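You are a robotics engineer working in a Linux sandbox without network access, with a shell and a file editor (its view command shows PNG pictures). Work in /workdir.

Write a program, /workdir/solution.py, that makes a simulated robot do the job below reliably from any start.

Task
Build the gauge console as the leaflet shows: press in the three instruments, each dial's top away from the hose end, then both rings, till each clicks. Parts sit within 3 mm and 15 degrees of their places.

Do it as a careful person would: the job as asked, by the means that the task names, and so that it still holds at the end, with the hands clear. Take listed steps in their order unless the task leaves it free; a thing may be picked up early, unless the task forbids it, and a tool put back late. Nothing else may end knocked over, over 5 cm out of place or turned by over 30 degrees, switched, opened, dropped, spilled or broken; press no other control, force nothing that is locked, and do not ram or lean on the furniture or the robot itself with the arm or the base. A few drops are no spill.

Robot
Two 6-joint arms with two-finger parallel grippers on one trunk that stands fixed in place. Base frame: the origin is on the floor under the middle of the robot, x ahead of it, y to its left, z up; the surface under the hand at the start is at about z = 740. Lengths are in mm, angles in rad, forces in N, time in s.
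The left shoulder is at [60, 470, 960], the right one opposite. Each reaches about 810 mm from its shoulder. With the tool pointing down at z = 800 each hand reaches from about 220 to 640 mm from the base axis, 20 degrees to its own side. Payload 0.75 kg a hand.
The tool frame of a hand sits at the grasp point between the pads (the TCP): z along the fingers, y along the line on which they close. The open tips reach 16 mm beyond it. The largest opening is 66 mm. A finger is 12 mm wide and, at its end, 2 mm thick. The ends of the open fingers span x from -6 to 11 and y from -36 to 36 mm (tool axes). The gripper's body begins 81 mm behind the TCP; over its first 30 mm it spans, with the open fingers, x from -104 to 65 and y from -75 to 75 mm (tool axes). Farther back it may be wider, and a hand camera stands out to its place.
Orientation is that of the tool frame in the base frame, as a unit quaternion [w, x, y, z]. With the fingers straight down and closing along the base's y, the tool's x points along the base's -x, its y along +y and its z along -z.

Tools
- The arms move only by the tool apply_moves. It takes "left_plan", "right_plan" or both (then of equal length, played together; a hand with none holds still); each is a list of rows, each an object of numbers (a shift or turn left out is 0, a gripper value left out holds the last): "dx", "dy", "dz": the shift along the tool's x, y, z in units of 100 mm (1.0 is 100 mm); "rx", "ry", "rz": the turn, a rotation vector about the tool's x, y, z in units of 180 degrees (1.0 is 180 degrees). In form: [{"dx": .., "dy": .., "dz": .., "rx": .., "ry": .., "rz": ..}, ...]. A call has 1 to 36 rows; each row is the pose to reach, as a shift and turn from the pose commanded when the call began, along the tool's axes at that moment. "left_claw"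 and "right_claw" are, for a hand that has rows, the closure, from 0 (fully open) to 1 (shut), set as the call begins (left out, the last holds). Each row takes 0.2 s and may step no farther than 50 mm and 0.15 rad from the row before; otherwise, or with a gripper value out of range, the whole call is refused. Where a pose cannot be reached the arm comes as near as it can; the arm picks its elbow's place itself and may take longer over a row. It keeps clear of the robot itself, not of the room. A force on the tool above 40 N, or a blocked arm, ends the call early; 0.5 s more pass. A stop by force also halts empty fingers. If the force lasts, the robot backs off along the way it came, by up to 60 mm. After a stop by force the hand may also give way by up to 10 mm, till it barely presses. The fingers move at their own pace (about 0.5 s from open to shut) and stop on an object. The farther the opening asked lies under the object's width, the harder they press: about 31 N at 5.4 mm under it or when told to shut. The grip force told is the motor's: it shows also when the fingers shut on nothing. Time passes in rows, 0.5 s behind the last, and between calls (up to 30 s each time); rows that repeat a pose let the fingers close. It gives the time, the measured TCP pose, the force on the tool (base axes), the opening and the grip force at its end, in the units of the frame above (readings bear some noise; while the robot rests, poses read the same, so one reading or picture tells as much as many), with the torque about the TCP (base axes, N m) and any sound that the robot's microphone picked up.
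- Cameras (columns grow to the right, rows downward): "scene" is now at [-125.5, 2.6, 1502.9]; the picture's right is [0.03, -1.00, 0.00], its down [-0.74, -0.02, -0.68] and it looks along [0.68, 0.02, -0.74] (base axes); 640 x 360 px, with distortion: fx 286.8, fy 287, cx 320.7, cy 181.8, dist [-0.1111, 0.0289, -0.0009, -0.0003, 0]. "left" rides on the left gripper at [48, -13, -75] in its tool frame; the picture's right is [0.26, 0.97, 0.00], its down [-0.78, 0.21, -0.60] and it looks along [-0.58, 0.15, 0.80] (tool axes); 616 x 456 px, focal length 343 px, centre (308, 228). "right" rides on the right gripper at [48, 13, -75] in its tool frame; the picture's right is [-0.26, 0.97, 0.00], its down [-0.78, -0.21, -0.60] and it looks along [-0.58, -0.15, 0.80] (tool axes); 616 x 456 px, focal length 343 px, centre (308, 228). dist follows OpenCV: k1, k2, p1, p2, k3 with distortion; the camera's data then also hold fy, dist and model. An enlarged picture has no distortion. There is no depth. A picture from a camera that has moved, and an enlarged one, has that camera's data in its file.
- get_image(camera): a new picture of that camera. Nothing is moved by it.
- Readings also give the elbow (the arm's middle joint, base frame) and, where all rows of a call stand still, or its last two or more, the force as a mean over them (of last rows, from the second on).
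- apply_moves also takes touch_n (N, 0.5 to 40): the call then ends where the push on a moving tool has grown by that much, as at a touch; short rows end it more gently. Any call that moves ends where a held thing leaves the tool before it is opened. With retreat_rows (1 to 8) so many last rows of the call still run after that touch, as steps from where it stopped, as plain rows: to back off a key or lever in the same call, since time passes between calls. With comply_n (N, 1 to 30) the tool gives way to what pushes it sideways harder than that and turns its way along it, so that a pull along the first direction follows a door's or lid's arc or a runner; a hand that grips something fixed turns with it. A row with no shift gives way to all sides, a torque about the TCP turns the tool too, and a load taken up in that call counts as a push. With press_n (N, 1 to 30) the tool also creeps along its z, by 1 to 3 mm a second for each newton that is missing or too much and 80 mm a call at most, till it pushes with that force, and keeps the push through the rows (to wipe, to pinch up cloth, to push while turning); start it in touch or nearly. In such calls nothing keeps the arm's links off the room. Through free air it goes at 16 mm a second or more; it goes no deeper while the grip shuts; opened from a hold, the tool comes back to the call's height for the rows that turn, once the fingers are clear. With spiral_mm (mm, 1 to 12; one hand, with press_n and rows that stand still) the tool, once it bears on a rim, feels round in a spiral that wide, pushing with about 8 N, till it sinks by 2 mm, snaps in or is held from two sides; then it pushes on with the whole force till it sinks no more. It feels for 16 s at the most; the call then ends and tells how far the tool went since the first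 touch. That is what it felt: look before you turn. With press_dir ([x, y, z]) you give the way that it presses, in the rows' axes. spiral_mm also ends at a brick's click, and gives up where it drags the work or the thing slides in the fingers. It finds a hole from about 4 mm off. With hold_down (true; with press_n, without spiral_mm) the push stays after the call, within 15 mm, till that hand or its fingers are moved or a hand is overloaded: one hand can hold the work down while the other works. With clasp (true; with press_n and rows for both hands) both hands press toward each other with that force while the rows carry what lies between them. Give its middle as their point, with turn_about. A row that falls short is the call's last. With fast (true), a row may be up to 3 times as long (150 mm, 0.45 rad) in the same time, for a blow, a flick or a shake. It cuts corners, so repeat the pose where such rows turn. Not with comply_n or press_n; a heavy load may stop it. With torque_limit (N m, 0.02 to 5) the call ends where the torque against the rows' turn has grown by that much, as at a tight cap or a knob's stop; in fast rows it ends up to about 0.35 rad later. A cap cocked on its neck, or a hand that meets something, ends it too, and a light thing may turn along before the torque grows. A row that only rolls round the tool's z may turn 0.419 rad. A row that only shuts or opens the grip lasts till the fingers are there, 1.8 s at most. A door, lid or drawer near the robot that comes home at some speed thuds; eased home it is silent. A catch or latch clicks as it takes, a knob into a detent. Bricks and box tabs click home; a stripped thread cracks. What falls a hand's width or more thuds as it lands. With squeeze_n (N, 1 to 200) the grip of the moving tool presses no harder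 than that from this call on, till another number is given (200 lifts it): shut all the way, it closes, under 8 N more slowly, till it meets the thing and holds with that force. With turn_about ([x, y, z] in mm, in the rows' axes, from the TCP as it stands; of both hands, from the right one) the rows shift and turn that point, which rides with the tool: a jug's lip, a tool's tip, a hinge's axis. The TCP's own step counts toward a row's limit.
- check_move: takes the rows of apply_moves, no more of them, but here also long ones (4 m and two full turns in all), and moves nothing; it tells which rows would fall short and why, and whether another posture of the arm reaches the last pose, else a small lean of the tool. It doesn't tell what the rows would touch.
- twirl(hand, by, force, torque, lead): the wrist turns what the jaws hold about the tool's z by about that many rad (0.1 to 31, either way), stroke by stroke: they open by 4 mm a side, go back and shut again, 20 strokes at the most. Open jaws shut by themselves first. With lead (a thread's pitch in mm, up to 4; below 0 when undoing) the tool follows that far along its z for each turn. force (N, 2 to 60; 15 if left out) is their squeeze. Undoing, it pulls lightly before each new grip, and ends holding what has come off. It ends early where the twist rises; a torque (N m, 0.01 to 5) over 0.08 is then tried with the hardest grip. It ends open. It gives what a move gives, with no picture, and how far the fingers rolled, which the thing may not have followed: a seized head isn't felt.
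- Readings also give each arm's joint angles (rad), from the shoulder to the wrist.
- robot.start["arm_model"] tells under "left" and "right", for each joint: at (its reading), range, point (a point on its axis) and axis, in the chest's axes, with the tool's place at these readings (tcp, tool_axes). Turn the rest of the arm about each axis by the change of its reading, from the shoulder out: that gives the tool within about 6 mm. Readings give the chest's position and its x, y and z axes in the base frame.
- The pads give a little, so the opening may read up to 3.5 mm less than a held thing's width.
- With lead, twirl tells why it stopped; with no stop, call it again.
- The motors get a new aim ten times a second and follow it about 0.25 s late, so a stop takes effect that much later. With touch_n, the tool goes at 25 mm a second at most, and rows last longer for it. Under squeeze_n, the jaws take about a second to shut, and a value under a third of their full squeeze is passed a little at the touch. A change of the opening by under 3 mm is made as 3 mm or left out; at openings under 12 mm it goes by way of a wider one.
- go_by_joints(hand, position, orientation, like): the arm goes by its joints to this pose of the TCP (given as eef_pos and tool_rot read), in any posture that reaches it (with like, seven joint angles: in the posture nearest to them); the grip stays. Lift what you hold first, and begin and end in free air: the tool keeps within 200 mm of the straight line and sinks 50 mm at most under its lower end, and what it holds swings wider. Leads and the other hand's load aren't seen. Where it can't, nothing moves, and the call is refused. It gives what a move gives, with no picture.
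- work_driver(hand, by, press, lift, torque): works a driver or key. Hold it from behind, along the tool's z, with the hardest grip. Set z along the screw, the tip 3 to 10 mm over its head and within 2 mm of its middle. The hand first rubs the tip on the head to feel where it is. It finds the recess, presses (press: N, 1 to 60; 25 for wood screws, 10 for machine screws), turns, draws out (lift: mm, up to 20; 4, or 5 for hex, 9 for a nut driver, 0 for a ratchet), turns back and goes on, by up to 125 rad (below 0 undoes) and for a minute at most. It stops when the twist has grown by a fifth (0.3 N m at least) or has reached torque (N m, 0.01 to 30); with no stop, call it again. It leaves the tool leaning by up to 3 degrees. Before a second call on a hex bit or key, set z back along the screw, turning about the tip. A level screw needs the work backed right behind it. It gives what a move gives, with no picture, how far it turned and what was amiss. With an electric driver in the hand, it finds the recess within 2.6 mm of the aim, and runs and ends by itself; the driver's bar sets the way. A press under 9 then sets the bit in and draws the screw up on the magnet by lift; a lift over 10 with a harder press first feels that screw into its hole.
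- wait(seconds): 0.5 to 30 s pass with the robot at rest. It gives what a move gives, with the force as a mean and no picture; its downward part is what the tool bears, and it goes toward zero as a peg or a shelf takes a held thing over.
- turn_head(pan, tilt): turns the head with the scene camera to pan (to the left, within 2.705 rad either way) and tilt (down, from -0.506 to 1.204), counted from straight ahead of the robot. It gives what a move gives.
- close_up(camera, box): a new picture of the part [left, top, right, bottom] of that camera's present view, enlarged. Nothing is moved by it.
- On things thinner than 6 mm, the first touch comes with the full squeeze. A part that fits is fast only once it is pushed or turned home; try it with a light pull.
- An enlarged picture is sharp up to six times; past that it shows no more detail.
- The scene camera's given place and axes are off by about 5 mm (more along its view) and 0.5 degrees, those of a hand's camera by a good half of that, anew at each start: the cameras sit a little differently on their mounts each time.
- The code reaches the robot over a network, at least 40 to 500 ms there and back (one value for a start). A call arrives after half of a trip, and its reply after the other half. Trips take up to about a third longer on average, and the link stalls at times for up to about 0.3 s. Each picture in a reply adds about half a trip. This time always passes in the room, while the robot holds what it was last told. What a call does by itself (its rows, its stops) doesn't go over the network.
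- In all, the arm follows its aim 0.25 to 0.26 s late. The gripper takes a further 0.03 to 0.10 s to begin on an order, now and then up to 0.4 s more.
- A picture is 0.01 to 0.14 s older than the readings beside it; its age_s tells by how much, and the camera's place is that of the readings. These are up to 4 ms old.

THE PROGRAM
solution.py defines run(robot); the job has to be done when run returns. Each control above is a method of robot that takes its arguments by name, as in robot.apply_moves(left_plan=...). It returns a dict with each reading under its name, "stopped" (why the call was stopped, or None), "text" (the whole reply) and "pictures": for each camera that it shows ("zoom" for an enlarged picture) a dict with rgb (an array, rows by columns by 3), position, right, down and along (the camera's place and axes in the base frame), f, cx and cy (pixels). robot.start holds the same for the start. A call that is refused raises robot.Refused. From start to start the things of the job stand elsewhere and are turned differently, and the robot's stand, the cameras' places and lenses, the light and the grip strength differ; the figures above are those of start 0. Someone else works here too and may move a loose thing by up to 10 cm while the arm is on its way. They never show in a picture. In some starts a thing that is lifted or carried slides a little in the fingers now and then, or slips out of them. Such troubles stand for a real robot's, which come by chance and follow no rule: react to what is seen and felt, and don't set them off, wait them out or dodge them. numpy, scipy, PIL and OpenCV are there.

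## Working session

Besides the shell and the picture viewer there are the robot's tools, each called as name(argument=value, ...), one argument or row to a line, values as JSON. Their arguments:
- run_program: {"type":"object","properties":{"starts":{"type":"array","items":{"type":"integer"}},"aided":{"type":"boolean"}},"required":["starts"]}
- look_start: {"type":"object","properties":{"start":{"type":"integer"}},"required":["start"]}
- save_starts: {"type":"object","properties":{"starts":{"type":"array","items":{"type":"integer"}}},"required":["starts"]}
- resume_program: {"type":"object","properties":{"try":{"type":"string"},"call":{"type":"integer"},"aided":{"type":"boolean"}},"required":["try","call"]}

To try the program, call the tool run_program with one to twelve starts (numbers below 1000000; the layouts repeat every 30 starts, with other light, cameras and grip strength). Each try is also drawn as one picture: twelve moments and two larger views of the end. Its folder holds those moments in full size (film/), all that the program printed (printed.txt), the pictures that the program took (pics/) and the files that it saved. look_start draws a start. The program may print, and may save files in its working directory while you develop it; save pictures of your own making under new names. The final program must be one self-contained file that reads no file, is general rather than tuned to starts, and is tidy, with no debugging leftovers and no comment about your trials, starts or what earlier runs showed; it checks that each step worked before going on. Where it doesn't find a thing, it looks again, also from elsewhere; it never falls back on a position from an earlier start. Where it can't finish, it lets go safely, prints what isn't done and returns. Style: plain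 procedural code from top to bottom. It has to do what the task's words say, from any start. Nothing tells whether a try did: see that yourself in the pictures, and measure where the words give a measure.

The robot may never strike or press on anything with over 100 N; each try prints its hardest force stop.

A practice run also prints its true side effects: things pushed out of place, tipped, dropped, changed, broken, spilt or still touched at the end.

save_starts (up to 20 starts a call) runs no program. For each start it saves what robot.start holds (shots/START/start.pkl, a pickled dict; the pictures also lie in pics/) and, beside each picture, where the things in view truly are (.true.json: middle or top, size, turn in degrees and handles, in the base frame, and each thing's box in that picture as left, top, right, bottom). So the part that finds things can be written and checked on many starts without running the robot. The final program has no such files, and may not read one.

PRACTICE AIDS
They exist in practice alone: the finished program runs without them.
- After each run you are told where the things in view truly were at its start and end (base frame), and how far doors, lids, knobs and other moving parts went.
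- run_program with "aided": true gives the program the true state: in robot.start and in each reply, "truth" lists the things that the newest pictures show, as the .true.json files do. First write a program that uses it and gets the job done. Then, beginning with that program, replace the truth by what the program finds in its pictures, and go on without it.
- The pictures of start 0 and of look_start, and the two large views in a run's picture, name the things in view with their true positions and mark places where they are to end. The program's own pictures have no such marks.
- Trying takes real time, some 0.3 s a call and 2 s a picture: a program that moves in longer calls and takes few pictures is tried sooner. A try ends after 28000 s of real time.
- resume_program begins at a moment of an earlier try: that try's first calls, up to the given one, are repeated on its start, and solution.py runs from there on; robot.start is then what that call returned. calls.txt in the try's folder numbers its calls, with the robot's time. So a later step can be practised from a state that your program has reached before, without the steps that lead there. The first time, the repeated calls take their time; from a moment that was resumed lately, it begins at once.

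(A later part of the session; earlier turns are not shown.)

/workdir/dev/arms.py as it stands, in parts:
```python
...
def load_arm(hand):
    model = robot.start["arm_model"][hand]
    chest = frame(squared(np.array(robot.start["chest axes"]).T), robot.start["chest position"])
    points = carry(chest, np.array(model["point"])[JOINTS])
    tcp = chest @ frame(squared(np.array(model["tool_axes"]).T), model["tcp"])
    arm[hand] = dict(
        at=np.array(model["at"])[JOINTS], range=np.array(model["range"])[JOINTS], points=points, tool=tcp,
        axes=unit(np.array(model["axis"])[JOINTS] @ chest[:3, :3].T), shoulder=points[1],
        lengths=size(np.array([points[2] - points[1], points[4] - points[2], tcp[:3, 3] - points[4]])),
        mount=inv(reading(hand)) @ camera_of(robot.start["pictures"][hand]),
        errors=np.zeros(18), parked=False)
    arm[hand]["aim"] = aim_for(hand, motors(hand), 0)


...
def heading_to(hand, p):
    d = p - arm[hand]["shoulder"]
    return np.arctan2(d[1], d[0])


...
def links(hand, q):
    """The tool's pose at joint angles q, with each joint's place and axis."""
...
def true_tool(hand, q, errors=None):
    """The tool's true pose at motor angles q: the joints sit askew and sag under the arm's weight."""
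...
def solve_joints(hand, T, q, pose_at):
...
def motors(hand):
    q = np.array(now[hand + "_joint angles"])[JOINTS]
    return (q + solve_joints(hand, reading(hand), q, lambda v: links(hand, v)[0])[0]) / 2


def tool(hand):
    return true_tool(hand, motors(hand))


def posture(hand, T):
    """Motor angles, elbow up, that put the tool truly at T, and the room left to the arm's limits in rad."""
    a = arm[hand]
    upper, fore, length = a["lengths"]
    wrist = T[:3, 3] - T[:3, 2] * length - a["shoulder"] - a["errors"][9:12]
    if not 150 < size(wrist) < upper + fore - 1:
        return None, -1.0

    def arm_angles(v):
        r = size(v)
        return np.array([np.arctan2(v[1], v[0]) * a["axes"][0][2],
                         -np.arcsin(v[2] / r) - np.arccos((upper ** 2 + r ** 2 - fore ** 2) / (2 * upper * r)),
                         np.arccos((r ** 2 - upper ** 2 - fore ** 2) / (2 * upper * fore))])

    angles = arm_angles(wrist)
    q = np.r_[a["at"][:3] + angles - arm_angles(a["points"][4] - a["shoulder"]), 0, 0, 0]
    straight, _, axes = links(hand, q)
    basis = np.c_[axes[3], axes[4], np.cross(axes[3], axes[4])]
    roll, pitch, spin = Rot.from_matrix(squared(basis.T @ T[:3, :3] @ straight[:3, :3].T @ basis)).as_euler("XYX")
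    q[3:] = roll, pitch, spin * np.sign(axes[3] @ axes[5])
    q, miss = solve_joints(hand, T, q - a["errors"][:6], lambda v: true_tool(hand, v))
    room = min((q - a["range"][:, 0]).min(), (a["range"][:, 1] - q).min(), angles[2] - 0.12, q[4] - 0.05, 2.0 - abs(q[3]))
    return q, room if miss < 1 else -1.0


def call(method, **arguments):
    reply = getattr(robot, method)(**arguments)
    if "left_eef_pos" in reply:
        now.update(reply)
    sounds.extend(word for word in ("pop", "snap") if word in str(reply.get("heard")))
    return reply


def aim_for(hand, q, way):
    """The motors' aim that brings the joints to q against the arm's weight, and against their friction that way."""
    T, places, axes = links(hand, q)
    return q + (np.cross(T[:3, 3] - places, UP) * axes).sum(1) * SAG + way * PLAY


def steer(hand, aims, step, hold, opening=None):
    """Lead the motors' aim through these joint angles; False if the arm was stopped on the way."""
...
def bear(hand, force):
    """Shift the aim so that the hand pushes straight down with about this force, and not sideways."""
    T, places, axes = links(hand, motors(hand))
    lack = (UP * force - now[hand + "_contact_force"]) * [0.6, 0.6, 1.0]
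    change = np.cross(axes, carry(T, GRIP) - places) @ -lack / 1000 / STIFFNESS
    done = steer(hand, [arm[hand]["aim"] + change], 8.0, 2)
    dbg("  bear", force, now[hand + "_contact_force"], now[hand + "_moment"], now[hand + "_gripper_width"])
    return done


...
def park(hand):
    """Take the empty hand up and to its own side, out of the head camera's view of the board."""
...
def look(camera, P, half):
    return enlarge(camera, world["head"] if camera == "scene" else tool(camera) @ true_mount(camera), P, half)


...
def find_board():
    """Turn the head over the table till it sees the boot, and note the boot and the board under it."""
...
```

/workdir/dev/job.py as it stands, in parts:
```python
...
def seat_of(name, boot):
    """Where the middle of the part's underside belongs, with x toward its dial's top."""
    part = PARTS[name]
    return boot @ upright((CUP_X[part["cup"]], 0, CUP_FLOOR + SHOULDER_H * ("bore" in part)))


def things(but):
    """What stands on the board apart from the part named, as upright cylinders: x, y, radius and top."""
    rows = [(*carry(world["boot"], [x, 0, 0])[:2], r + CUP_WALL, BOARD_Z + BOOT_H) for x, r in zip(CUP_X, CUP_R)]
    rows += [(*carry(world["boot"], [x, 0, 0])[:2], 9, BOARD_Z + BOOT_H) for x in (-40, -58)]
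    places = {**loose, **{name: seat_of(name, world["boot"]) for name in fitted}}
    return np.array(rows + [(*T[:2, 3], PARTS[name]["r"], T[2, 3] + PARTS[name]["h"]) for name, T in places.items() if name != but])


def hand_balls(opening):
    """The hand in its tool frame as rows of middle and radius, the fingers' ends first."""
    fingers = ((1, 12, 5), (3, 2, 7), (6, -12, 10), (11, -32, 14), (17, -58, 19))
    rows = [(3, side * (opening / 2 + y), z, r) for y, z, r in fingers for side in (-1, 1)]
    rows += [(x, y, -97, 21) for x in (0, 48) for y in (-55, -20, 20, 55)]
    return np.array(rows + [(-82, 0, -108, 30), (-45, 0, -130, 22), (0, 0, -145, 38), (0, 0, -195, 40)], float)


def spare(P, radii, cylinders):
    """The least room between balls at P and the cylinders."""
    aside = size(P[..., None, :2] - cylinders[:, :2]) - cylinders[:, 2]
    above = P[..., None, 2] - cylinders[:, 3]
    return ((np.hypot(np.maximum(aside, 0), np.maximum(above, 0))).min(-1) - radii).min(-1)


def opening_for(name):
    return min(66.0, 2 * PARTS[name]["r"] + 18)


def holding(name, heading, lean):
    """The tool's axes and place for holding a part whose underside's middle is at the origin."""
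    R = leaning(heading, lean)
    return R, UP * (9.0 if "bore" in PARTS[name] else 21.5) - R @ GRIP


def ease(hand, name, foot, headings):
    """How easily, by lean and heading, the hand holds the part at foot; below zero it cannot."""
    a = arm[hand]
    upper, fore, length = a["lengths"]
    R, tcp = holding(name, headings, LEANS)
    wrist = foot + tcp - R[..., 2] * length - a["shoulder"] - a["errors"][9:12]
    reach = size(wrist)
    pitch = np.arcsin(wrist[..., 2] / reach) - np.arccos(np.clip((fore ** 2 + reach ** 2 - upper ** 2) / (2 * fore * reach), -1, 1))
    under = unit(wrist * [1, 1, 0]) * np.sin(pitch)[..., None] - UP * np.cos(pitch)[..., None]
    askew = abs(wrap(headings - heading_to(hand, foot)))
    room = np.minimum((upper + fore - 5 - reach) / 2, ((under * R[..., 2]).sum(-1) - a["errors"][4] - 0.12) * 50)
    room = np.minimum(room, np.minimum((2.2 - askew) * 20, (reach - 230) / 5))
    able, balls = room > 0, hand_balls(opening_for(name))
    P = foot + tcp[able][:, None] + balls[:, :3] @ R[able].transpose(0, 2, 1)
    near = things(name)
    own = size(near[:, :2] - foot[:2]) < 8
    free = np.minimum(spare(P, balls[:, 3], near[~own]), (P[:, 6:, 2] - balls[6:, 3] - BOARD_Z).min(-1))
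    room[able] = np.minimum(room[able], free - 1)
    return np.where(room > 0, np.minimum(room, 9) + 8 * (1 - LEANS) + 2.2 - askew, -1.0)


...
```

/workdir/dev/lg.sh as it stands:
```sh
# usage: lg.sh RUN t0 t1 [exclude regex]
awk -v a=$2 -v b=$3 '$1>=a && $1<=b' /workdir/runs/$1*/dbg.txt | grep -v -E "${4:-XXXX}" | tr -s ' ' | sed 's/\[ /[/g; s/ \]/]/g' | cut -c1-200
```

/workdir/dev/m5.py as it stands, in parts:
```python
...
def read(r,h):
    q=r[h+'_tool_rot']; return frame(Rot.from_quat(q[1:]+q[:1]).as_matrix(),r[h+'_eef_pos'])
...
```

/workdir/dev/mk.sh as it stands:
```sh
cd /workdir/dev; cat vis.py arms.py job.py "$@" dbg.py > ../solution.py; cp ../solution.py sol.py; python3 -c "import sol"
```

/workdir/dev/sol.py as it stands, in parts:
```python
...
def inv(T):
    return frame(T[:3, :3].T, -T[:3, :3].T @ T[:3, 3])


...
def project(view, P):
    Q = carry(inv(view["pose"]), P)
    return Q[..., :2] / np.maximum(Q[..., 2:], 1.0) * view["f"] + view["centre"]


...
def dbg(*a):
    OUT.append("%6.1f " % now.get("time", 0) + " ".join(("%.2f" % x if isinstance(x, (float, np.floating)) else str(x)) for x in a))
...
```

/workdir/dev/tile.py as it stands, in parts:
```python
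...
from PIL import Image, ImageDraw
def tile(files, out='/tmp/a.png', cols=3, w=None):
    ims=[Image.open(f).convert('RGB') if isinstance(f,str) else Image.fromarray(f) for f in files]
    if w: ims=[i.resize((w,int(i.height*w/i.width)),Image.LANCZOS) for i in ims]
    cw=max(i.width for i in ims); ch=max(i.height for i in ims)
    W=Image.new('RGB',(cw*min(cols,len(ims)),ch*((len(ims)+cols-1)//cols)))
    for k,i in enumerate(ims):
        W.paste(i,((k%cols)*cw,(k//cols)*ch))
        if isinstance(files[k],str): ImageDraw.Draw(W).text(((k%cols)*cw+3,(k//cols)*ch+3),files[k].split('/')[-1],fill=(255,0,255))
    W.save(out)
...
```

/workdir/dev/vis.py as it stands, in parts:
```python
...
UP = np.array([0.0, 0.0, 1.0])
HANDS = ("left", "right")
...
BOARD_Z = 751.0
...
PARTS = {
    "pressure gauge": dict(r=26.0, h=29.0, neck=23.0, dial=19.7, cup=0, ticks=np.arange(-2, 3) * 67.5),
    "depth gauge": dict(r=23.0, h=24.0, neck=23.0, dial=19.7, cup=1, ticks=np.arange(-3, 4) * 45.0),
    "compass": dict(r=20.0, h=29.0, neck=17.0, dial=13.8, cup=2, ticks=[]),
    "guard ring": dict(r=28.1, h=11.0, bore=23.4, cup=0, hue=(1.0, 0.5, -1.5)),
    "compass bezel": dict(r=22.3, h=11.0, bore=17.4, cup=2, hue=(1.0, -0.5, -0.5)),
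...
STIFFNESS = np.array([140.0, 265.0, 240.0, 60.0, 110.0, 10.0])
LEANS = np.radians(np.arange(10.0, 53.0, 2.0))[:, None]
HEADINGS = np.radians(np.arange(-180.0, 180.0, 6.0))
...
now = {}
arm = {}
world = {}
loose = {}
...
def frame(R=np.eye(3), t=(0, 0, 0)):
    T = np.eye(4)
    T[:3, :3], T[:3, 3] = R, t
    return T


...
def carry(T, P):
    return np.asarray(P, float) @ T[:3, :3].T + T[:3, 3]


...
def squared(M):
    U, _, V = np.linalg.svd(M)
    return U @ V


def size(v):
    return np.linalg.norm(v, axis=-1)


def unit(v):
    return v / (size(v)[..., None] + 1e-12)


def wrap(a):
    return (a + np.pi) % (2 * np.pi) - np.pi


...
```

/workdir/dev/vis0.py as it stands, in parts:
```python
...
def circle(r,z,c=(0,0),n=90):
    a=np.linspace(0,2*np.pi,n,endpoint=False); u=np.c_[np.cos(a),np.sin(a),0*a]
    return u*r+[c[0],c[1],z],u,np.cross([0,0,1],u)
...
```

```bash
cd /workdir/dev; python3 - <<'EOF'
import pickle, numpy as np
np.set_printoptions(precision=3, suppress=True, linewidth=220)
d = pickle.load(open("../runs/015_start1/log.pkl","rb"))
for m,a,r in d["log"]:
    t=r.get("time",0)
    if (120<t<147 or 326<t<340 or 277<t<293) and r.get("truth"):
        print(m, t, r.get("heard"), [(x["name"][:5], x["centre"], x.get("yaw"), x.get("tilt")) for x in r["truth"] if x["name"][:5] in ("press","depth") or "boot" in x["name"]])
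    if 277<t<286 and m=="apply_moves": print(r["left_joint angles"])
print(d["arm"]["left"]["errors"], d["arm"]["right"]["errors"])
EOF
ls ../runs/015_start1 ../runs/015_start1/pics | head -30; sh lg.sh 015_start4 45 500 ' mv |bear|part |spot|width|held|watch' | sed 's/hand out of reach, approached as far as the arm can//' | cut -c1-150
```

```text
apply_moves 121.7 None [('press', [524.0, 21.0, 772.0], -90.0, 0), ('depth', [583.0, 22.0, 795.0], -91.0, 5), ('conso', [559.0, 20.0, 760.0], -91.0, 0)]
apply_moves 126.9 None [('press', [525.0, 21.0, 771.0], -90.0, 0), ('depth', [583.0, 21.0, 772.0], -91.0, 1), ('conso', [560.0, 20.0, 760.0], -91.0, 0)]
apply_moves 128.8 None [('press', [524.0, 21.0, 770.0], -90.0, 0), ('depth', [582.0, 21.0, 768.0], -91.0, 0), ('conso', [560.0, 21.0, 758.0], -91.0, 0)]
apply_moves 130.2 None [('press', [524.0, 21.0, 770.0], -90.0, 0), ('depth', [582.0, 20.0, 768.0], -91.0, 0), ('conso', [560.0, 21.0, 758.0], -91.0, 0)]
apply_moves 131.6 None [('press', [524.0, 21.0, 770.0], -90.0, 0), ('depth', [582.0, 20.0, 768.0], -91.0, 1), ('conso', [560.0, 20.0, 758.0], -91.0, 0)]
apply_moves 133.1 pop [('press', [524.0, 20.0, 771.0], -90.0, 0), ('depth', [582.0, 20.0, 768.0], -91.0, 1), ('conso', [559.0, 20.0, 758.0], -90.0, 0)]
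apply_moves 133.9 None [('press', [524.0, 20.0, 771.0], -90.0, 0), ('depth', [582.0, 20.0, 768.0], -91.0, 1), ('conso', [559.0, 20.0, 758.0], -90.0, 0)]
apply_moves 135.3 None [('press', [524.0, 20.0, 771.0], -90.0, 0), ('depth', [581.0, 19.0, 768.0], -91.0, 1), ('conso', [559.0, 20.0, 758.0], -90.0, 0)]
apply_moves 136.0 None [('press', [524.0, 20.0, 771.0], -90.0, 0), ('depth', [581.0, 19.0, 768.0], -91.0, 1), ('conso', [559.0, 20.0, 758.0], -90.0, 0)]
apply_moves 137.2 None [('press', [524.0, 20.0, 771.0], -90.0, 0), ('depth', [581.0, 19.0, 768.0], -90.0, 1), ('conso', [559.0, 20.0, 758.0], -90.0, 0)]
apply_moves 139.8 None [('press', [524.0, 20.0, 771.0], -90.0, 0), ('depth', [581.0, 19.0, 769.0], -90.0, 1), ('conso', [559.0, 20.0, 758.0], -90.0, 0)]
apply_moves 141.4 None [('press', [524.0, 20.0, 771.0], -90.0, 0), ('depth', [582.0, 20.0, 769.0], -90.0, 1), ('conso', [559.0, 20.0, 759.0], -90.0, 0)]
apply_moves 143.8 None [('press', [524.0, 21.0, 772.0], -90.0, 0), ('depth', [582.0, 20.0, 769.0], -90.0, 0), ('conso', [559.0, 20.0, 759.0], -90.0, 0)]
apply_moves 146.4 None [('press', [524.0, 21.0, 773.0], -90.0, 0), ('depth', [582.0, 20.0, 770.0], -90.0, 0), ('conso', [559.0, 20.0, 760.0], -90.0, 0)]
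apply_moves 277.8 None [('press', [526.0, 22.0, 773.0], -90.0, 0), ('depth', [584.0, 21.0, 769.0], -90.0, 0), ('conso', [561.0, 21.0, 760.0], -91.0, 0)]
[0.775, 1.211, 0.0, 0.674, -0.635, 0.511, 0.632]
apply_moves 279.8 None [('press', [526.0, 22.0, 773.0], -90.0, 0), ('depth', [584.0, 21.0, 769.0], -90.0, 0), ('conso', [561.0, 21.0, 760.0], -91.0, 0)]
[0.777, 1.21, 0.0, 0.688, -0.658, 0.501, 0.66]
apply_moves 280.8 None [('press', [526.0, 22.0, 773.0], -90.0, 0), ('depth', [584.0, 21.0, 769.0], -90.0, 0), ('conso', [561.0, 21.0, 760.0], -91.0, 0)]
[0.775, 1.208, 0.0, 0.691, -0.653, 0.497, 0.656]
apply_moves 281.9 None [('press', [526.0, 22.0, 773.0], -90.0, 0), ('depth', [584.0, 21.0, 769.0], -90.0, 0), ('conso', [561.0, 21.0, 760.0], -91.0, 0)]
[0.771, 1.194, 0.0, 0.723, -0.663, 0.469, 0.67]
apply_moves 283.1 None [('press', [526.0, 22.0, 773.0], -90.0, 0), ('depth', [583.0, 22.0, 769.0], -89.0, 0), ('conso', [561.0, 22.0, 760.0], -90.0, 0)]
[0.77, 1.185, 0.0, 0.744, -0.674, 0.45, 0.684]
apply_moves 284.3 None [('press', [525.0, 22.0, 772.0], -89.0, 0), ('depth', [583.0, 22.0, 769.0], -89.0, 0), ('conso', [560.0, 22.0, 760.0], -90.0, 0)]
[0.771, 1.178, 0.0, 0.764, -0.703, 0.438, 0.717]
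apply_moves 285.2 snap [('press', [525.0, 22.0, 773.0], -89.0, 0), ('depth', [582.0, 22.0, 769.0], -89.0, 0), ('conso', [560.0, 22.0, 760.0], -90.0, 0)]
[0.77, 1.173, 0.0, 0.775, -0.702, 0.428, 0.705]
apply_moves 287.6 None [('press', [524.0, 22.0, 773.0], -89.0, 1), ('depth', [582.0, 22.0, 769.0], -89.0, 1), ('conso', [559.0, 22.0, 760.0], -90.0, 1)]
apply_moves 289.2 None [('press', [524.0, 22.0, 773.0], -89.0, 0), ('depth', [581.0, 22.0, 769.0], -89.0, 0), ('conso', [558.0, 22.0, 760.0], -90.0, 0)]
apply_moves 292.6 None [('press', [523.0, 22.0, 773.0], -89.0, 0), ('depth', [581.0, 22.0, 769.0], -89.0, 0), ('conso', [558.0, 22.0, 760.0], -90.0, 0)]
apply_moves 327.8 None [('press', [525.0, 20.0, 773.0], -89.0, 4), ('depth', [582.0, 21.0, 769.0], -88.0, 0), ('conso', [559.0, 21.0, 760.0], -89.0, 0)]
apply_moves 329.5 None [('press', [525.0, 20.0, 772.0], -90.0, 1), ('depth', [582.0, 21.0, 769.0], -88.0, 0), ('conso', [559.0, 21.0, 760.0], -89.0, 0)]
apply_moves 330.7 None [('press', [525.0, 20.0, 772.0], -90.0, 1), ('depth', [582.0, 21.0, 769.0], -88.0, 0), ('conso', [559.0, 21.0, 760.0], -89.0, 0)]
apply_moves 332.3 snap, snap [('press', [524.0, 20.0, 772.0], -90.0, 0), ('depth', [582.0, 21.0, 769.0], -88.0, 0), ('conso', [560.0, 21.0, 760.0], -89.0, 0)]
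apply_moves 333.8 None [('press', [524.0, 20.0, 772.0], -90.0, 0), ('depth', [582.0, 21.0, 769.0], -88.0, 0), ('conso', [560.0, 21.0, 760.0], -89.0, 0)]
apply_moves 335.2 None [('press', [524.0, 20.0, 772.0], -90.0, 0), ('depth', [582.0, 21.0, 769.0], -88.0, 0), ('conso', [560.0, 21.0, 760.0], -89.0, 0)]
apply_moves 336.8 None [('press', [524.0, 20.0, 772.0], -90.0, 0), ('depth', [582.0, 21.0, 769.0], -88.0, 0), ('conso', [560.0, 21.0, 760.0], -89.0, 0)]
apply_moves 339.0 None [('press', [524.0, 20.0, 772.0], -90.0, 0), ('depth', [582.0, 21.0, 769.0], -88.0, 0), ('conso', [560.0, 21.0, 760.0], -89.0, 0)]
[-0.034 -0.012 -0.     0.137 -0.018  0.02   0.002  0.004  0.005 11.588  5.064  4.007  0.306 -0.13  -0.242  0.002  0.002  0.   ] [-0.004 -0.    -0.002 -0.016 -0.012  0.043  0.002 -0.001  0.002  2.721 -0.926  2.13   0.102  0.021 -0.094  0.001  0.002  0.   ]
../runs/015_start1:
calls.txt
dbg.txt
film
film.png
log.pkl
pics
printed.txt
solution.py

../runs/015_start1/pics:
000_left.json
000_left.png
000_right.json
000_right.png
000_scene.json
000_scene.png
004_scene.json
004_scene.png
005_zoom.json
005_zoom.png
006_zoom.json
006_zoom.png
007_zoom.json
007_zoom.png
009_left.json
009_left.png
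012_zoom.json
012_zoom.png
015_zoom.json
 47.9 sight right was off [0. -0.03 -0.05 -0.13 0.16 0.11] worst 1.63
 50.5 sight right was off [-0.27 0.31 -0.35 0. -0.08 -0.01] worst 1.65
 50.5 errors [0.3 0.2 -0.36 -1.96 1.32 -5.17 0.15 -0. 0.19] [8.2 0.02 2.59 0.21 -0.08 -0.13]
 54.7 PLAN pressure gauge left home ease 15.6 lean 22 [532.14 15.92 757.3] 43.40 0.21
 81.6 at off [-3.21 1.86 11.5 0.46 0.17 0.17] model [1.28 -1.24 -1.43] T[524 19 801] -90 5
 84.0 at off [-0.21 -1.35 -2.85 0.31 0.07 0.11] model [-0.25 0.82 0.3] T[526 17 787] -90 5
 89.6 in off [-1.05 0.2 1.63 -0.4 0.15 -0.04] model [-0.1 0.57 -1.19] T[524 21 773] -90 0
 96.0 ! apply_moves None [] {'heard': 'snap'}
 104.5 seated True [-1.14 0.68 0.03 -0.08 -0.16 -0.2] T[524 21 772] -91 0
 110.4 PLAN depth gauge right home ease 10.4 lean 42 [590.14 16.13 757.3] -64.73 0.21
 133.4 at off [0.19 -1.81 5.05 0.35 -0.29 0.3] model [0.26 2.53 3.2] T[583 22 794] -91 6
 138.6 in off [0.39 1.52 2.15 0.43 0.16 -0.51] model [0.25 -3.92 -2.57] T[582 20 771] -92 0
 145.6 ! apply_moves None [] {'heard': 'snap'}
 153.8 seated True [0.49 1.36 0.41 0.11 -0.04 -0.64] T[582 20 769] -92 0
 158.5 PLAN compass right stage ease 17.2 lean 10 [513.03 -101.89 751.] 29.10 -23.79
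 171.1 PLAN compass right stage ease 17.3 lean 10 [533.03 -81.89 751.] 27.71 -17.79
 205.9 PLAN compass left home ease 9.0 lean 48 [642.14 16.32 757.3] -18.38 0.21
 229.8 at off [-1.76 2.47 8.12 -0.15 -0.12 1.67] model [1.67 -1.94 0.46] T[634 18 799] -91 5
 231.8 at off [-1.47 -0.49 -0.73 -0.32 0.47 0.34] model [0.16 -0.05 1.21] T[635 15 791] -92 5
 236.8 in off [3.69 2.52 7.39 -0.1 -0.69 -0.35] model [-1.03 -1.54 0.32] T[636 18 781] -92 1
 243.1 ! apply_moves None [] {'left ': 'row 1 (row 1: joint 2 at its end (1 is at the shoulder); short by 8.0 mm and 0.017 rad)'}
 244.4 ! apply_moves None [] {'left ': 'row 3 (row 3: joint 2 at its end (1 is at the shoulder); short by 8.0 mm and 0.017 rad)'}
 245.5 ! apply_moves None [] {'left ': 'row 2 (row 2: joint 2 at its end (1 is at the shoulder); short by 5.0 mm and 0.0 rad)'}
 246.8 ! apply_moves None [] {'left ': 'row 3 (row 3: joint 2 at its end (1 is at the shoulder); short by 6.0 mm and 0.0 rad)', 'heard': 'snap'}
 256.8 seated True [-0.9 2.63 -0.24 -0.34 -0.08 -0.06] T[633 22 772] -92 0
 261.6 PLAN guard ring left home ease 16.1 lean 22 [532.14 15.92 778.3] 18.21 0.21
 279.2 below [-0.06 -0.26 0.04 0.04 0.06 1.23]
 284.7 at off [-3.39 2.43 10.25 0.42 -0.13 -0.07] model [1.82 -2.63 -0.79] T[518 23 811] 72 5
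 287.1 at off [0.1 -0.18 -0.89 -0.12 0.1 -0.02] model [-0.52 0.16 0.33] T[521 21 799] 72 5
 291.0 in off [0.45 1.99 -0.41 0.82 0.45 0.04] model [0.57 -2.28 1.11] T[525 19 786] 71 1
 297.2 ! apply_moves None [] {'heard': 'snap'}
 305.8 seated True [0.26 2.53 -1.94 0.57 0.05 -0.] T[525 19 785] 71 0
 310.9 PLAN compass bezel right stage ease 15.8 lean 24 [513.03 -101.89 751.] -11.79 -5.79
 336.5 PLAN compass bezel left home ease 12.2 lean 48 [642.14 16.32 778.3] -5.79 0.21
 356.3 below [-0.01 -0.06 -0.2 -0.35 0.29 -1.19]
 361.2 at off [-0.33 0.52 9.63 -0.03 0.07 0.03] model [0.78 1.03 -0.72] T[631 24 808] 99 5
 364.8 in off [1.06 -0.9 1.35 0.01 -0.82 -0.19] model [-0.11 -0.44 -0.45] T[636 20 785] 99 0
 370.0 ! apply_moves None [] {'heard': 'snap'}
 378.6 seated True [0.67 -0.65 -0.56 0.1 -0.22 0.] T[636 20 784] 99 0
 383.6 cpu 27.20
```

```bash
cd /workdir/dev; cat > e9.py <<'EOF'
def run(r):
    global robot
    robot = r
    now.update(r.start)
    for h in HANDS:
        load_arm(h); park(h)
    find_board()
    P = np.array([430., 60, 1000]); eye = world["head"][:3, 3]
    s = unit(P - eye); side = unit(np.cross(s, UP)); dn = np.cross(s, side)
    shots = []
    for R in (np.c_[np.cross(s, side), s, side], np.c_[-s, np.cross(side, -s), side], np.c_[np.cross(-dn, side), -dn, side]):
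        print(np.linalg.det(R))
        T = frame(R, P)
        x, y, z, w = Rot.from_matrix(R).as_quat()
        try:
            call("go_by_joints", hand="left", position=P.tolist(), orientation=[w, x, y, z])
        except robot.Refused as e:
            print(e); continue
        v = look("scene", carry(tool("left"), [0, 0, -80]), 140)
        shots.append((v, tool("left")))
    world["shots"] = shots
EOF
sh mk.sh e9.py
```

```text
(no output)
```

run_program(
  starts=[1],
)

```text
start 1: the program ran to its end; ended at 14 s after 13 calls; force stops 0; side effects: none; picture: runs/016_start1/film.png
truly, at the start (base frame, mm): pressure gauge capsule middle [530.0, 145.0, 765.0], turned -40.0 degrees; depth gauge capsule middle [510.0, -100.0, 763.0], turned -155.0 degrees; compass capsule middle [565.0, -175.0, 765.0], turned -60.0 degrees; gauge guard ring middle [590.0, 225.0, 756.0], turned 90.0 degrees; compass bezel middle [610.0, -95.0, 756.0], turned 90.0 degrees; console boot middle [560.0, 20.0, 760.0], turned -90.0 degrees; console job board middle [565.0, 20.0, 750.0], turned -90.0 degrees
truly, at the end (base frame, mm): pressure gauge capsule middle [530.0, 145.0, 765.0], turned -40.0 degrees; depth gauge capsule middle [510.0, -100.0, 763.0], turned -155.0 degrees; compass capsule middle [565.0, -175.0, 765.0], turned -60.0 degrees; gauge guard ring middle [590.0, 225.0, 756.0], turned 90.0 degrees; compass bezel middle [610.0, -95.0, 756.0], turned 90.0 degrees; blue hose middle [502.0, -405.0, 744.0]; console boot middle [560.0, 20.0, 760.0], turned -90.0 degrees; console job board middle [565.0, 20.0, 750.0], turned -90.0 degrees; red hose middle [502.0, -523.0, 744.0]; blue hose plug middle [607.0, -373.0, 747.0],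 turned -90.0 degrees; blue hose plug middle [607.0, -437.0, 747.0], turned -90.0 degrees; red hose plug middle [607.0, -555.0, 747.0], turned -90.0 degrees; green hose middle [502.0, -641.0, 744.0]; gauge console leaflet middle [823.0, 3.0, 873.0], turned -89.0 degrees; green hose plug middle [607.0, -609.0, 747.0], turned -90.0 degrees
0.9999999999973002
0.9999999999973002
0.9999999999946032
```

```bash
cd /workdir/dev; cat > m8.py <<'EOF'
import pickle, numpy as np, sol, cv2
from sol import *
d = pickle.load(open("../runs/016_start1/log.pkl","rb"))
ims=[]
for k,(v,T) in enumerate(d["world"]["shots"]):
    im=(255*(v["rgb"]/255)**0.5).astype(np.uint8).copy()
    sight=inv(T)[:3,:3]@unit(T[:3,3]-v["pose"][:3,3]); ax=0 if abs(sight[1])>0.7 else 1
    for z in range(-200,41,40):
        for w in range(-120,121,40):
            P=np.zeros(3);P[ax]=w;P[2]=z
            u=project(v,carry(T,P)).astype(int); cv2.circle(im,tuple(u.tolist()),2,(255,0,0),-1)
            if w==-120 : cv2.putText(im,"z%d"%z,tuple(u.tolist()),0,0.4,(255,0,0))
            if z==40: cv2.putText(im,"%s%d"%("xy"[ax],w),tuple(u.tolist()),0,0.4,(0,0,255))
    ims.append(im); print(im.shape)
cv2.imwrite("/tmp/a.png", np.vstack(ims)[...,::-1])
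EOF
python3 m8.py
```

```text
(358, 640, 3)
(358, 640, 3)
(358, 640, 3)
```

View /tmp/a.png

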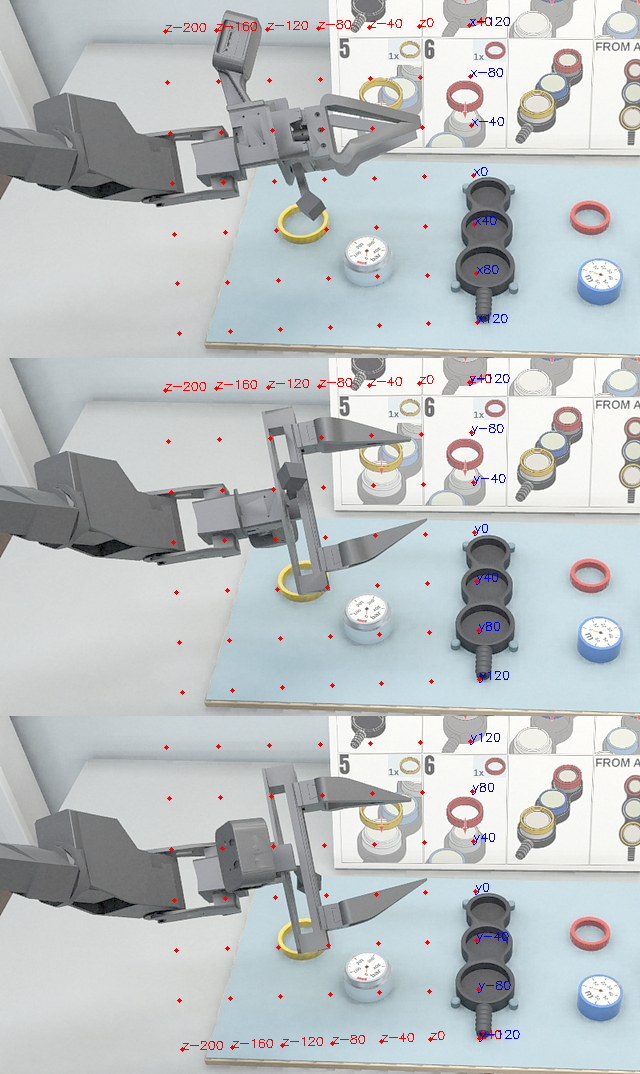

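```bash
cd /workdir/dev; python3 - <<'EOF'
s = open("arms.py").read()
a = s.index("def posture("); b = s.index("def call(")
s = s[:a] + '''def arm_angles(hand, wrist):
    """Heading, upper arm's dip and elbow's bend that put the wrist at this place."""
    upper, fore, _ = arm[hand]["lengths"]
    v = wrist - arm[hand]["shoulder"]
    r = np.clip(size(v), 150, upper + fore)
    return np.stack([np.arctan2(v[..., 1], v[..., 0]) * arm[hand]["axes"][0][2],
                     -np.arcsin(v[..., 2] / size(v)) - np.arccos(np.minimum((upper ** 2 + r ** 2 - fore ** 2) / (2 * upper * r), 1)),
                     np.arccos(np.minimum((r ** 2 - upper ** 2 - fore ** 2) / (2 * upper * fore), 1))], -1)


def posture(hand, T):
    """Motor angles, elbow up, that put the tool truly at T, and the room left to the arm's limits in rad."""
    a = arm[hand]
    angles = arm_angles(hand, T[:3, 3] - T[:3, 2] * a["lengths"][2] - a["errors"][9:12])
    q = np.r_[a["zero"] + angles, 0, 0, 0]
    straight, _, axes = links(hand, q)
    basis = np.c_[axes[3], axes[4], np.cross(axes[3], axes[4])]
    roll, pitch, spin = Rot.from_matrix(squared(basis.T @ T[:3, :3] @ straight[:3, :3].T @ basis)).as_euler("XYX")
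    q[3:] = roll, pitch, spin * np.sign(axes[3] @ axes[5])
    q, miss = solve_joints(hand, T, q - a["errors"][:6], lambda v: true_tool(hand, v))
    room = min((q - a["range"][:, 0]).min(), (a["range"][:, 1] - q).min(), angles[2] - 0.12, q[4] - 0.03, 2.0 - abs(q[3]))
    return q, room if miss < 1 else -1.0


''' + s[b:]
s = s.replace('''    arm[hand]["aim"] = aim_for(hand, motors(hand), 0)
''','''    arm[hand]["zero"] = arm[hand]["at"][:3] - arm_angles(hand, points[4])
    arm[hand]["aim"] = aim_for(hand, motors(hand), 0)
''',1)
s = s.replace('''    done = steer(hand, [arm[hand]["aim"] + change], 8.0, 2)
''','''    left = arm[hand]["range"][1, 1] - 0.008 - arm[hand]["aim"][1]
    done = steer(hand, [arm[hand]["aim"] + change * (max(left, 0) / change[1] if change[1] > max(left, 0) else 1)], 8.0, 2)
    dbg("  shoulder left", left - change[1])
''')
open("arms.py","w").write(s)
j = open("job.py").read()
j = j.replace('''    rows += [(x, y, -97, 21) for x in (0, 48) for y in (-55, -20, 20, 55)]
    return np.array(rows + [(-82, 0, -108, 30), (-45, 0, -130, 22), (0, 0, -145, 38), (0, 0, -195, 40)], float)
''','''    rows += [(0, y, -97, 26) for y in (-54, -18, 18, 54)] + [(51, y, -87, 17) for y in (-13, 13)]
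    return np.array(rows + [(-82, 0, -118, 32), (-45, 0, -130, 22), (0, 0, -145, 34), (0, 0, -195, 40)], float)
''')
a = j.index("def ease("); b = j.index("    able, balls = room > 0")
j = j[:a] + '''def ease(hand, name, foot, headings):
    """How easily, by lean and heading, the hand holds the part at foot; below zero it cannot."""
    a = arm[hand]
    R, tcp = holding(name, headings, LEANS)
    wrist = foot + tcp - R[..., 2] * a["lengths"][2] - a["errors"][9:12]
    _, dip, bend = np.moveaxis(arm_angles(hand, wrist), -1, 0)
    under = -unit((wrist - a["shoulder"]) * [1, 1, 0]) * np.sin(dip + bend)[..., None] - UP * np.cos(dip + bend)[..., None]
    askew = abs(wrap(headings - heading_to(hand, foot)))
    room = np.min([(a["range"][1, 1] - a["zero"][1] - dip + a["errors"][1] - 0.02) * 100, (bend - 0.25) * 30, (2.4 - bend) * 30,
                   ((under * R[..., 2]).sum(-1) - a["errors"][4] - 0.14) * 70, (2.2 - askew + 0 * bend) * 20], 0)
''' + j[b:]
open("job.py","w").write(j)
v = open("vis.py").read()
v = v.replace("np.arange(10.0, 53.0, 2.0)","np.arange(10.0, 57.0, 2.0)")
open("vis.py","w").write(v)
EOF
sh mk.sh; cat t_plan.py
```

```text
import pickle,time,types
import sol
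from sol import *
st=pickle.load(open('../shots/1/start.pkl','rb')); sol.robot=types.SimpleNamespace(start=st); now.update(st)
for h in HANDS: load_arm(h)
world.update(boot=upright((525,20,751)),board=cv2.boxPoints(((565,20),(280,560),0)))
L={'pressure gauge':(530,145,50),'depth gauge':(510,-100,-65),'compass':(565,-175,30),'guard ring':(590,225,0),'compass bezel':(610,-95,0)}
for n,(x,y,a) in L.items(): loose[n]=upright((x,y,751),np.radians(a))
for n in PARTS:
    for k in range(3):
        t=time.time(); leg=plan(n,loose[n]); h=leg['hand']
        P=[posture(h,leg[k]@inv(leg['held'])) for k in ('start','goal')]
        print(n,h,leg['home'],'ease %.1f lean %.0f'%(leg['ease'],np.degrees(np.arccos(-leg['held'][2,2]))),leg['goal'][:2,3],'%.0f'%np.degrees(yaw_of(leg['goal'])),P[0][0],P[1][0],'%.1fs'%(time.time()-t))
        loose[n]=leg['goal']
        if leg['home']:
            g,held=leg['goal'],leg['held']
            W=lookout(other(h),g[:3,3]+UP*PARTS[n]['h'],np.vstack([arm_balls(h,T,2*PARTS[n]['r']) for T in (g@inv(held),shifted(g,UP*30)@inv(held))])); print('   ',OUT[-1],W[:3,3])
            fitted.append(n); loose.pop(n); break
```

```bash
cd /workdir/dev; python3 t_plan.py | tr -s ' '
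```

```text
pressure gauge left True ease 15.9 lean 18 [525. 20.] 0 [ 0.69 0.84 1.22 -0.3 0.88 0.99] [ 0.77 1.08 0.72 -0.01 1.03 0.04] 0.0s
 0.0 watch -7.76 [ 9.04 68.54 270. 1.05 0.65] [ 554.14 -117.46 907.07]
depth gauge right True ease 9.1 lean 44 [583. 20.] 0 [ 0.94 1.13 0.81 -0.79 1.36 1.89] [ 0.83 1.15 0.75 -0.53 0.59 0.76] 0.0s
 0.0 watch -15.75 [ 2.72 126.71 320. -0.79 0.65] [554.9 199.78 928.14]
compass right False ease 17.3 lean 10 [525. -80.] -18 [ 0.5 0.93 1.01 0.1 1.05 -0.59] [ 0.73 1.04 0.81 -0.09 1.15 0.55] 1.3s
compass left True ease 8.2 lean 46 [635. 20.] 0 [ 0.88 1.11 0.87 -0.08 0.36 0.1 ] [ 0.7 1.16 0.75 -0.29 0.46 0.38] 0.6s
 0.0 watch -10.61 [ 7.86 104.55 320. 0.79 0.65] [ 605.29 -159.65 934.84]
guard ring left True ease 16.4 lean 20 [525. 20.] 0 [ 0.44 0.83 1.31 -0.01 0.66 0.02] [ 0.77 1.03 0.8 -0.02 0.96 0.05] 0.0s
 0.0 watch -8.47 [ 15.63 109.69 320. 1.05 0.65] [ 561.84 -158.32 937.84]
compass bezel right False ease 15.8 lean 24 [485. -80.] 6 [ 0.59 1.11 0.75 0.02 0.86 -0.04] [ 0.74 0.77 1.43 -0.01 0.52 0.02] 1.0s
compass bezel left True ease 12.1 lean 48 [635. 20.] 0 [ 1.02 1.08 1. -0.92 0.46 1.21] [ 0.67 1.11 0.83 -0.09 0.37 0.12] 0.0s
 0.0 watch -11.45 [ 7.02 104.55 320. 0.79 0.65] [ 605.29 -159.65 937.84]
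```

```bash
cd /workdir/dev; python3 - <<'EOF'
j = open("job.py").read()
a = j.index("def hand_balls("); b = j.index("def spare(")
j = j[:a] + '''def hand_balls(opening):
    """The hand in its tool frame as rows of middle and radius, the fingers' ends first."""
    rows = [(3 + edge * (4.8 + 0.21 * back - r), side * (opening / 2 + r), 17.5 - back, r)
            for back, r in ((3, 2), (11, 3.5), (20, 5), (32, 7.5), (47, 10), (64, 11), (82, 12)) for edge in (-1, 1) for side in (-1, 1)]
    rows += [(0, y, -97, 26) for y in (-54, -18, 18, 54)] + [(51, y, -87, 17) for y in (-13, 13)]
    return np.array(rows + [(-82, 0, -118, 32), (-45, 0, -130, 22), (0, 0, -145, 34), (0, 0, -195, 40)], float)


''' + j[b:]
j = j.replace("(P[:, 6:, 2] - balls[6:, 3] - BOARD_Z)", "(P[:, 12:, 2] - balls[12:, 3] - BOARD_Z)")
open("job.py","w").write(j)
EOF
sh mk.sh; python3 t_plan.py | tr -s ' '; cat > m9.py <<'EOF'
exec(open("t_plan.py").read().split("for n in PARTS")[0])
np.set_printoptions(precision=1, linewidth=200)
fitted += ["pressure gauge","depth gauge"]; loose.clear()
H=np.radians(np.arange(-72,-20,6.)); foot=seat_of("compass",world["boot"])[:3,3]
print(np.degrees(H))
for lean in range(42,54,2):
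    out=[]
    for h in H:
        R,t=holding("compass",h,np.radians(lean)); T=frame(R,foot+t); q,_=posture("left",T)
        b=hand_balls(opening_for("compass")); near=things("compass"); own=size(near[:,:2]-foot[:2])<8
        out.append("%.2f/%.2f/%4.1f"%(q[1],q[4],spare(carry(T,b[:,:3]),b[:,3],near[~own])))
    print(lean," ".join(out))
EOF
python3 m9.py
```

```text
pressure gauge left True ease 15.9 lean 18 [525. 20.] 0 [ 0.69 0.84 1.22 -0.3 0.88 0.99] [ 0.77 1.08 0.72 -0.01 1.03 0.04] 0.0s
 0.0 watch -8.47 [ 15.27 103.61 320. 1.05 0.65] [ 561.84 -158.32 934.84]
depth gauge right False ease 17.5 lean 10 [485. -80.] -30 [ 0.7 0.91 1.06 -0.05 1.01 0.29] [ 0.72 0.89 1.1 0.07 0.99 -0.36] 4.5s
depth gauge left True ease 13.9 lean 34 [583. 20.] 0 [ 0.91 1.1 0.79 0.03 0.66 -0.06] [ 0.77 1.09 0.78 -0.29 0.73 0.51] 0.0s
 0.0 watch -15.63 [ 2.83 119.32 320. 0.79 0.65] [ 561.78 -160.85 929.84]
compass right False ease 17.3 lean 10 [525. -80.] -18 [ 0.5 0.93 1.01 0.1 1.05 -0.59] [ 0.73 1.04 0.81 -0.09 1.15 0.55] 1.9s
compass left True ease 8.3 lean 46 [635. 20.] 0 [ 0.88 1.11 0.87 -0.08 0.36 0.1 ] [ 0.7 1.16 0.75 -0.29 0.46 0.38] 0.7s
 0.0 watch -10.94 [ 7.53 104.55 320. 0.79 0.65] [ 605.29 -159.65 934.84]
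guard ring left True ease 16.4 lean 20 [525. 20.] 0 [ 0.44 0.83 1.31 -0.01 0.66 0.02] [ 0.77 1.03 0.8 -0.02 0.96 0.05] 0.0s
 0.0 watch -8.47 [ 14.79 108.46 320. 1.05 0.65] [ 561.84 -158.32 937.84]
compass bezel right False ease 15.8 lean 24 [485. -80.] 6 [ 0.59 1.11 0.75 0.02 0.86 -0.04] [ 0.74 0.77 1.43 -0.01 0.52 0.02] 1.4s
compass bezel left True ease 11.7 lean 50 [635. 20.] 0 [ 1.05 1.11 0.95 -1.02 0.56 1.39] [ 0.7 1.11 0.85 -0.42 0.34 0.51] 0.0s
 0.0 watch -13.22 [ 5.25 104.55 320. 0.79 0.65] [ 605.29 -159.65 937.84]
[-72. -66. -60. -54. -48. -42. -36. -30. -24.]
42 1.39/0.99/-3.5 1.54/1.05/-3.5 1.33/0.82/-2.9 1.25/0.70/-0.2 1.22/0.63/ 0.2 1.20/0.59/ 1.2 1.20/0.58/ 3.7 1.21/0.61/ 6.9 1.24/0.67/ 8.8
44 1.38/0.96/-3.5 1.40/0.91/-3.5 1.27/0.73/-3.0 1.22/0.62/-0.2 1.19/0.55/-0.2 1.17/0.51/ 0.7 1.17/0.50/ 3.2 1.18/0.53/ 6.3 1.21/0.60/ 7.9
46 1.59/1.10/-3.5 1.33/0.81/-3.5 1.24/0.66/-3.0 1.19/0.56/-0.7 1.16/0.48/-0.7 1.15/0.43/ 0.2 1.15/0.43/ 2.8 1.16/0.46/ 5.5 1.18/0.53/ 7.1
48 1.53/1.01/-3.5 1.29/0.74/-3.5 1.22/0.60/-3.0 1.17/0.50/-1.1 1.15/0.41/-1.1 1.13/0.36/-0.3 1.13/0.36/ 2.3 1.14/0.39/ 4.6 1.16/0.47/ 6.2
50 1.43/0.90/-3.5 1.26/0.69/-3.5 1.20/0.56/-3.0 1.16/0.44/-1.6 1.13/0.35/-1.6 1.12/0.30/-0.8 1.12/0.29/ 1.9 1.13/0.33/ 3.8 1.15/0.41/ 3.1
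52 1.35/0.82/-3.5 1.24/0.65/-3.5 1.18/0.52/-3.0 1.15/0.40/-2.0 1.12/0.30/-2.0 1.11/0.23/-1.3 1.11/0.22/ 1.5 1.12/0.28/ 2.9 1.14/0.37/-0.4
```

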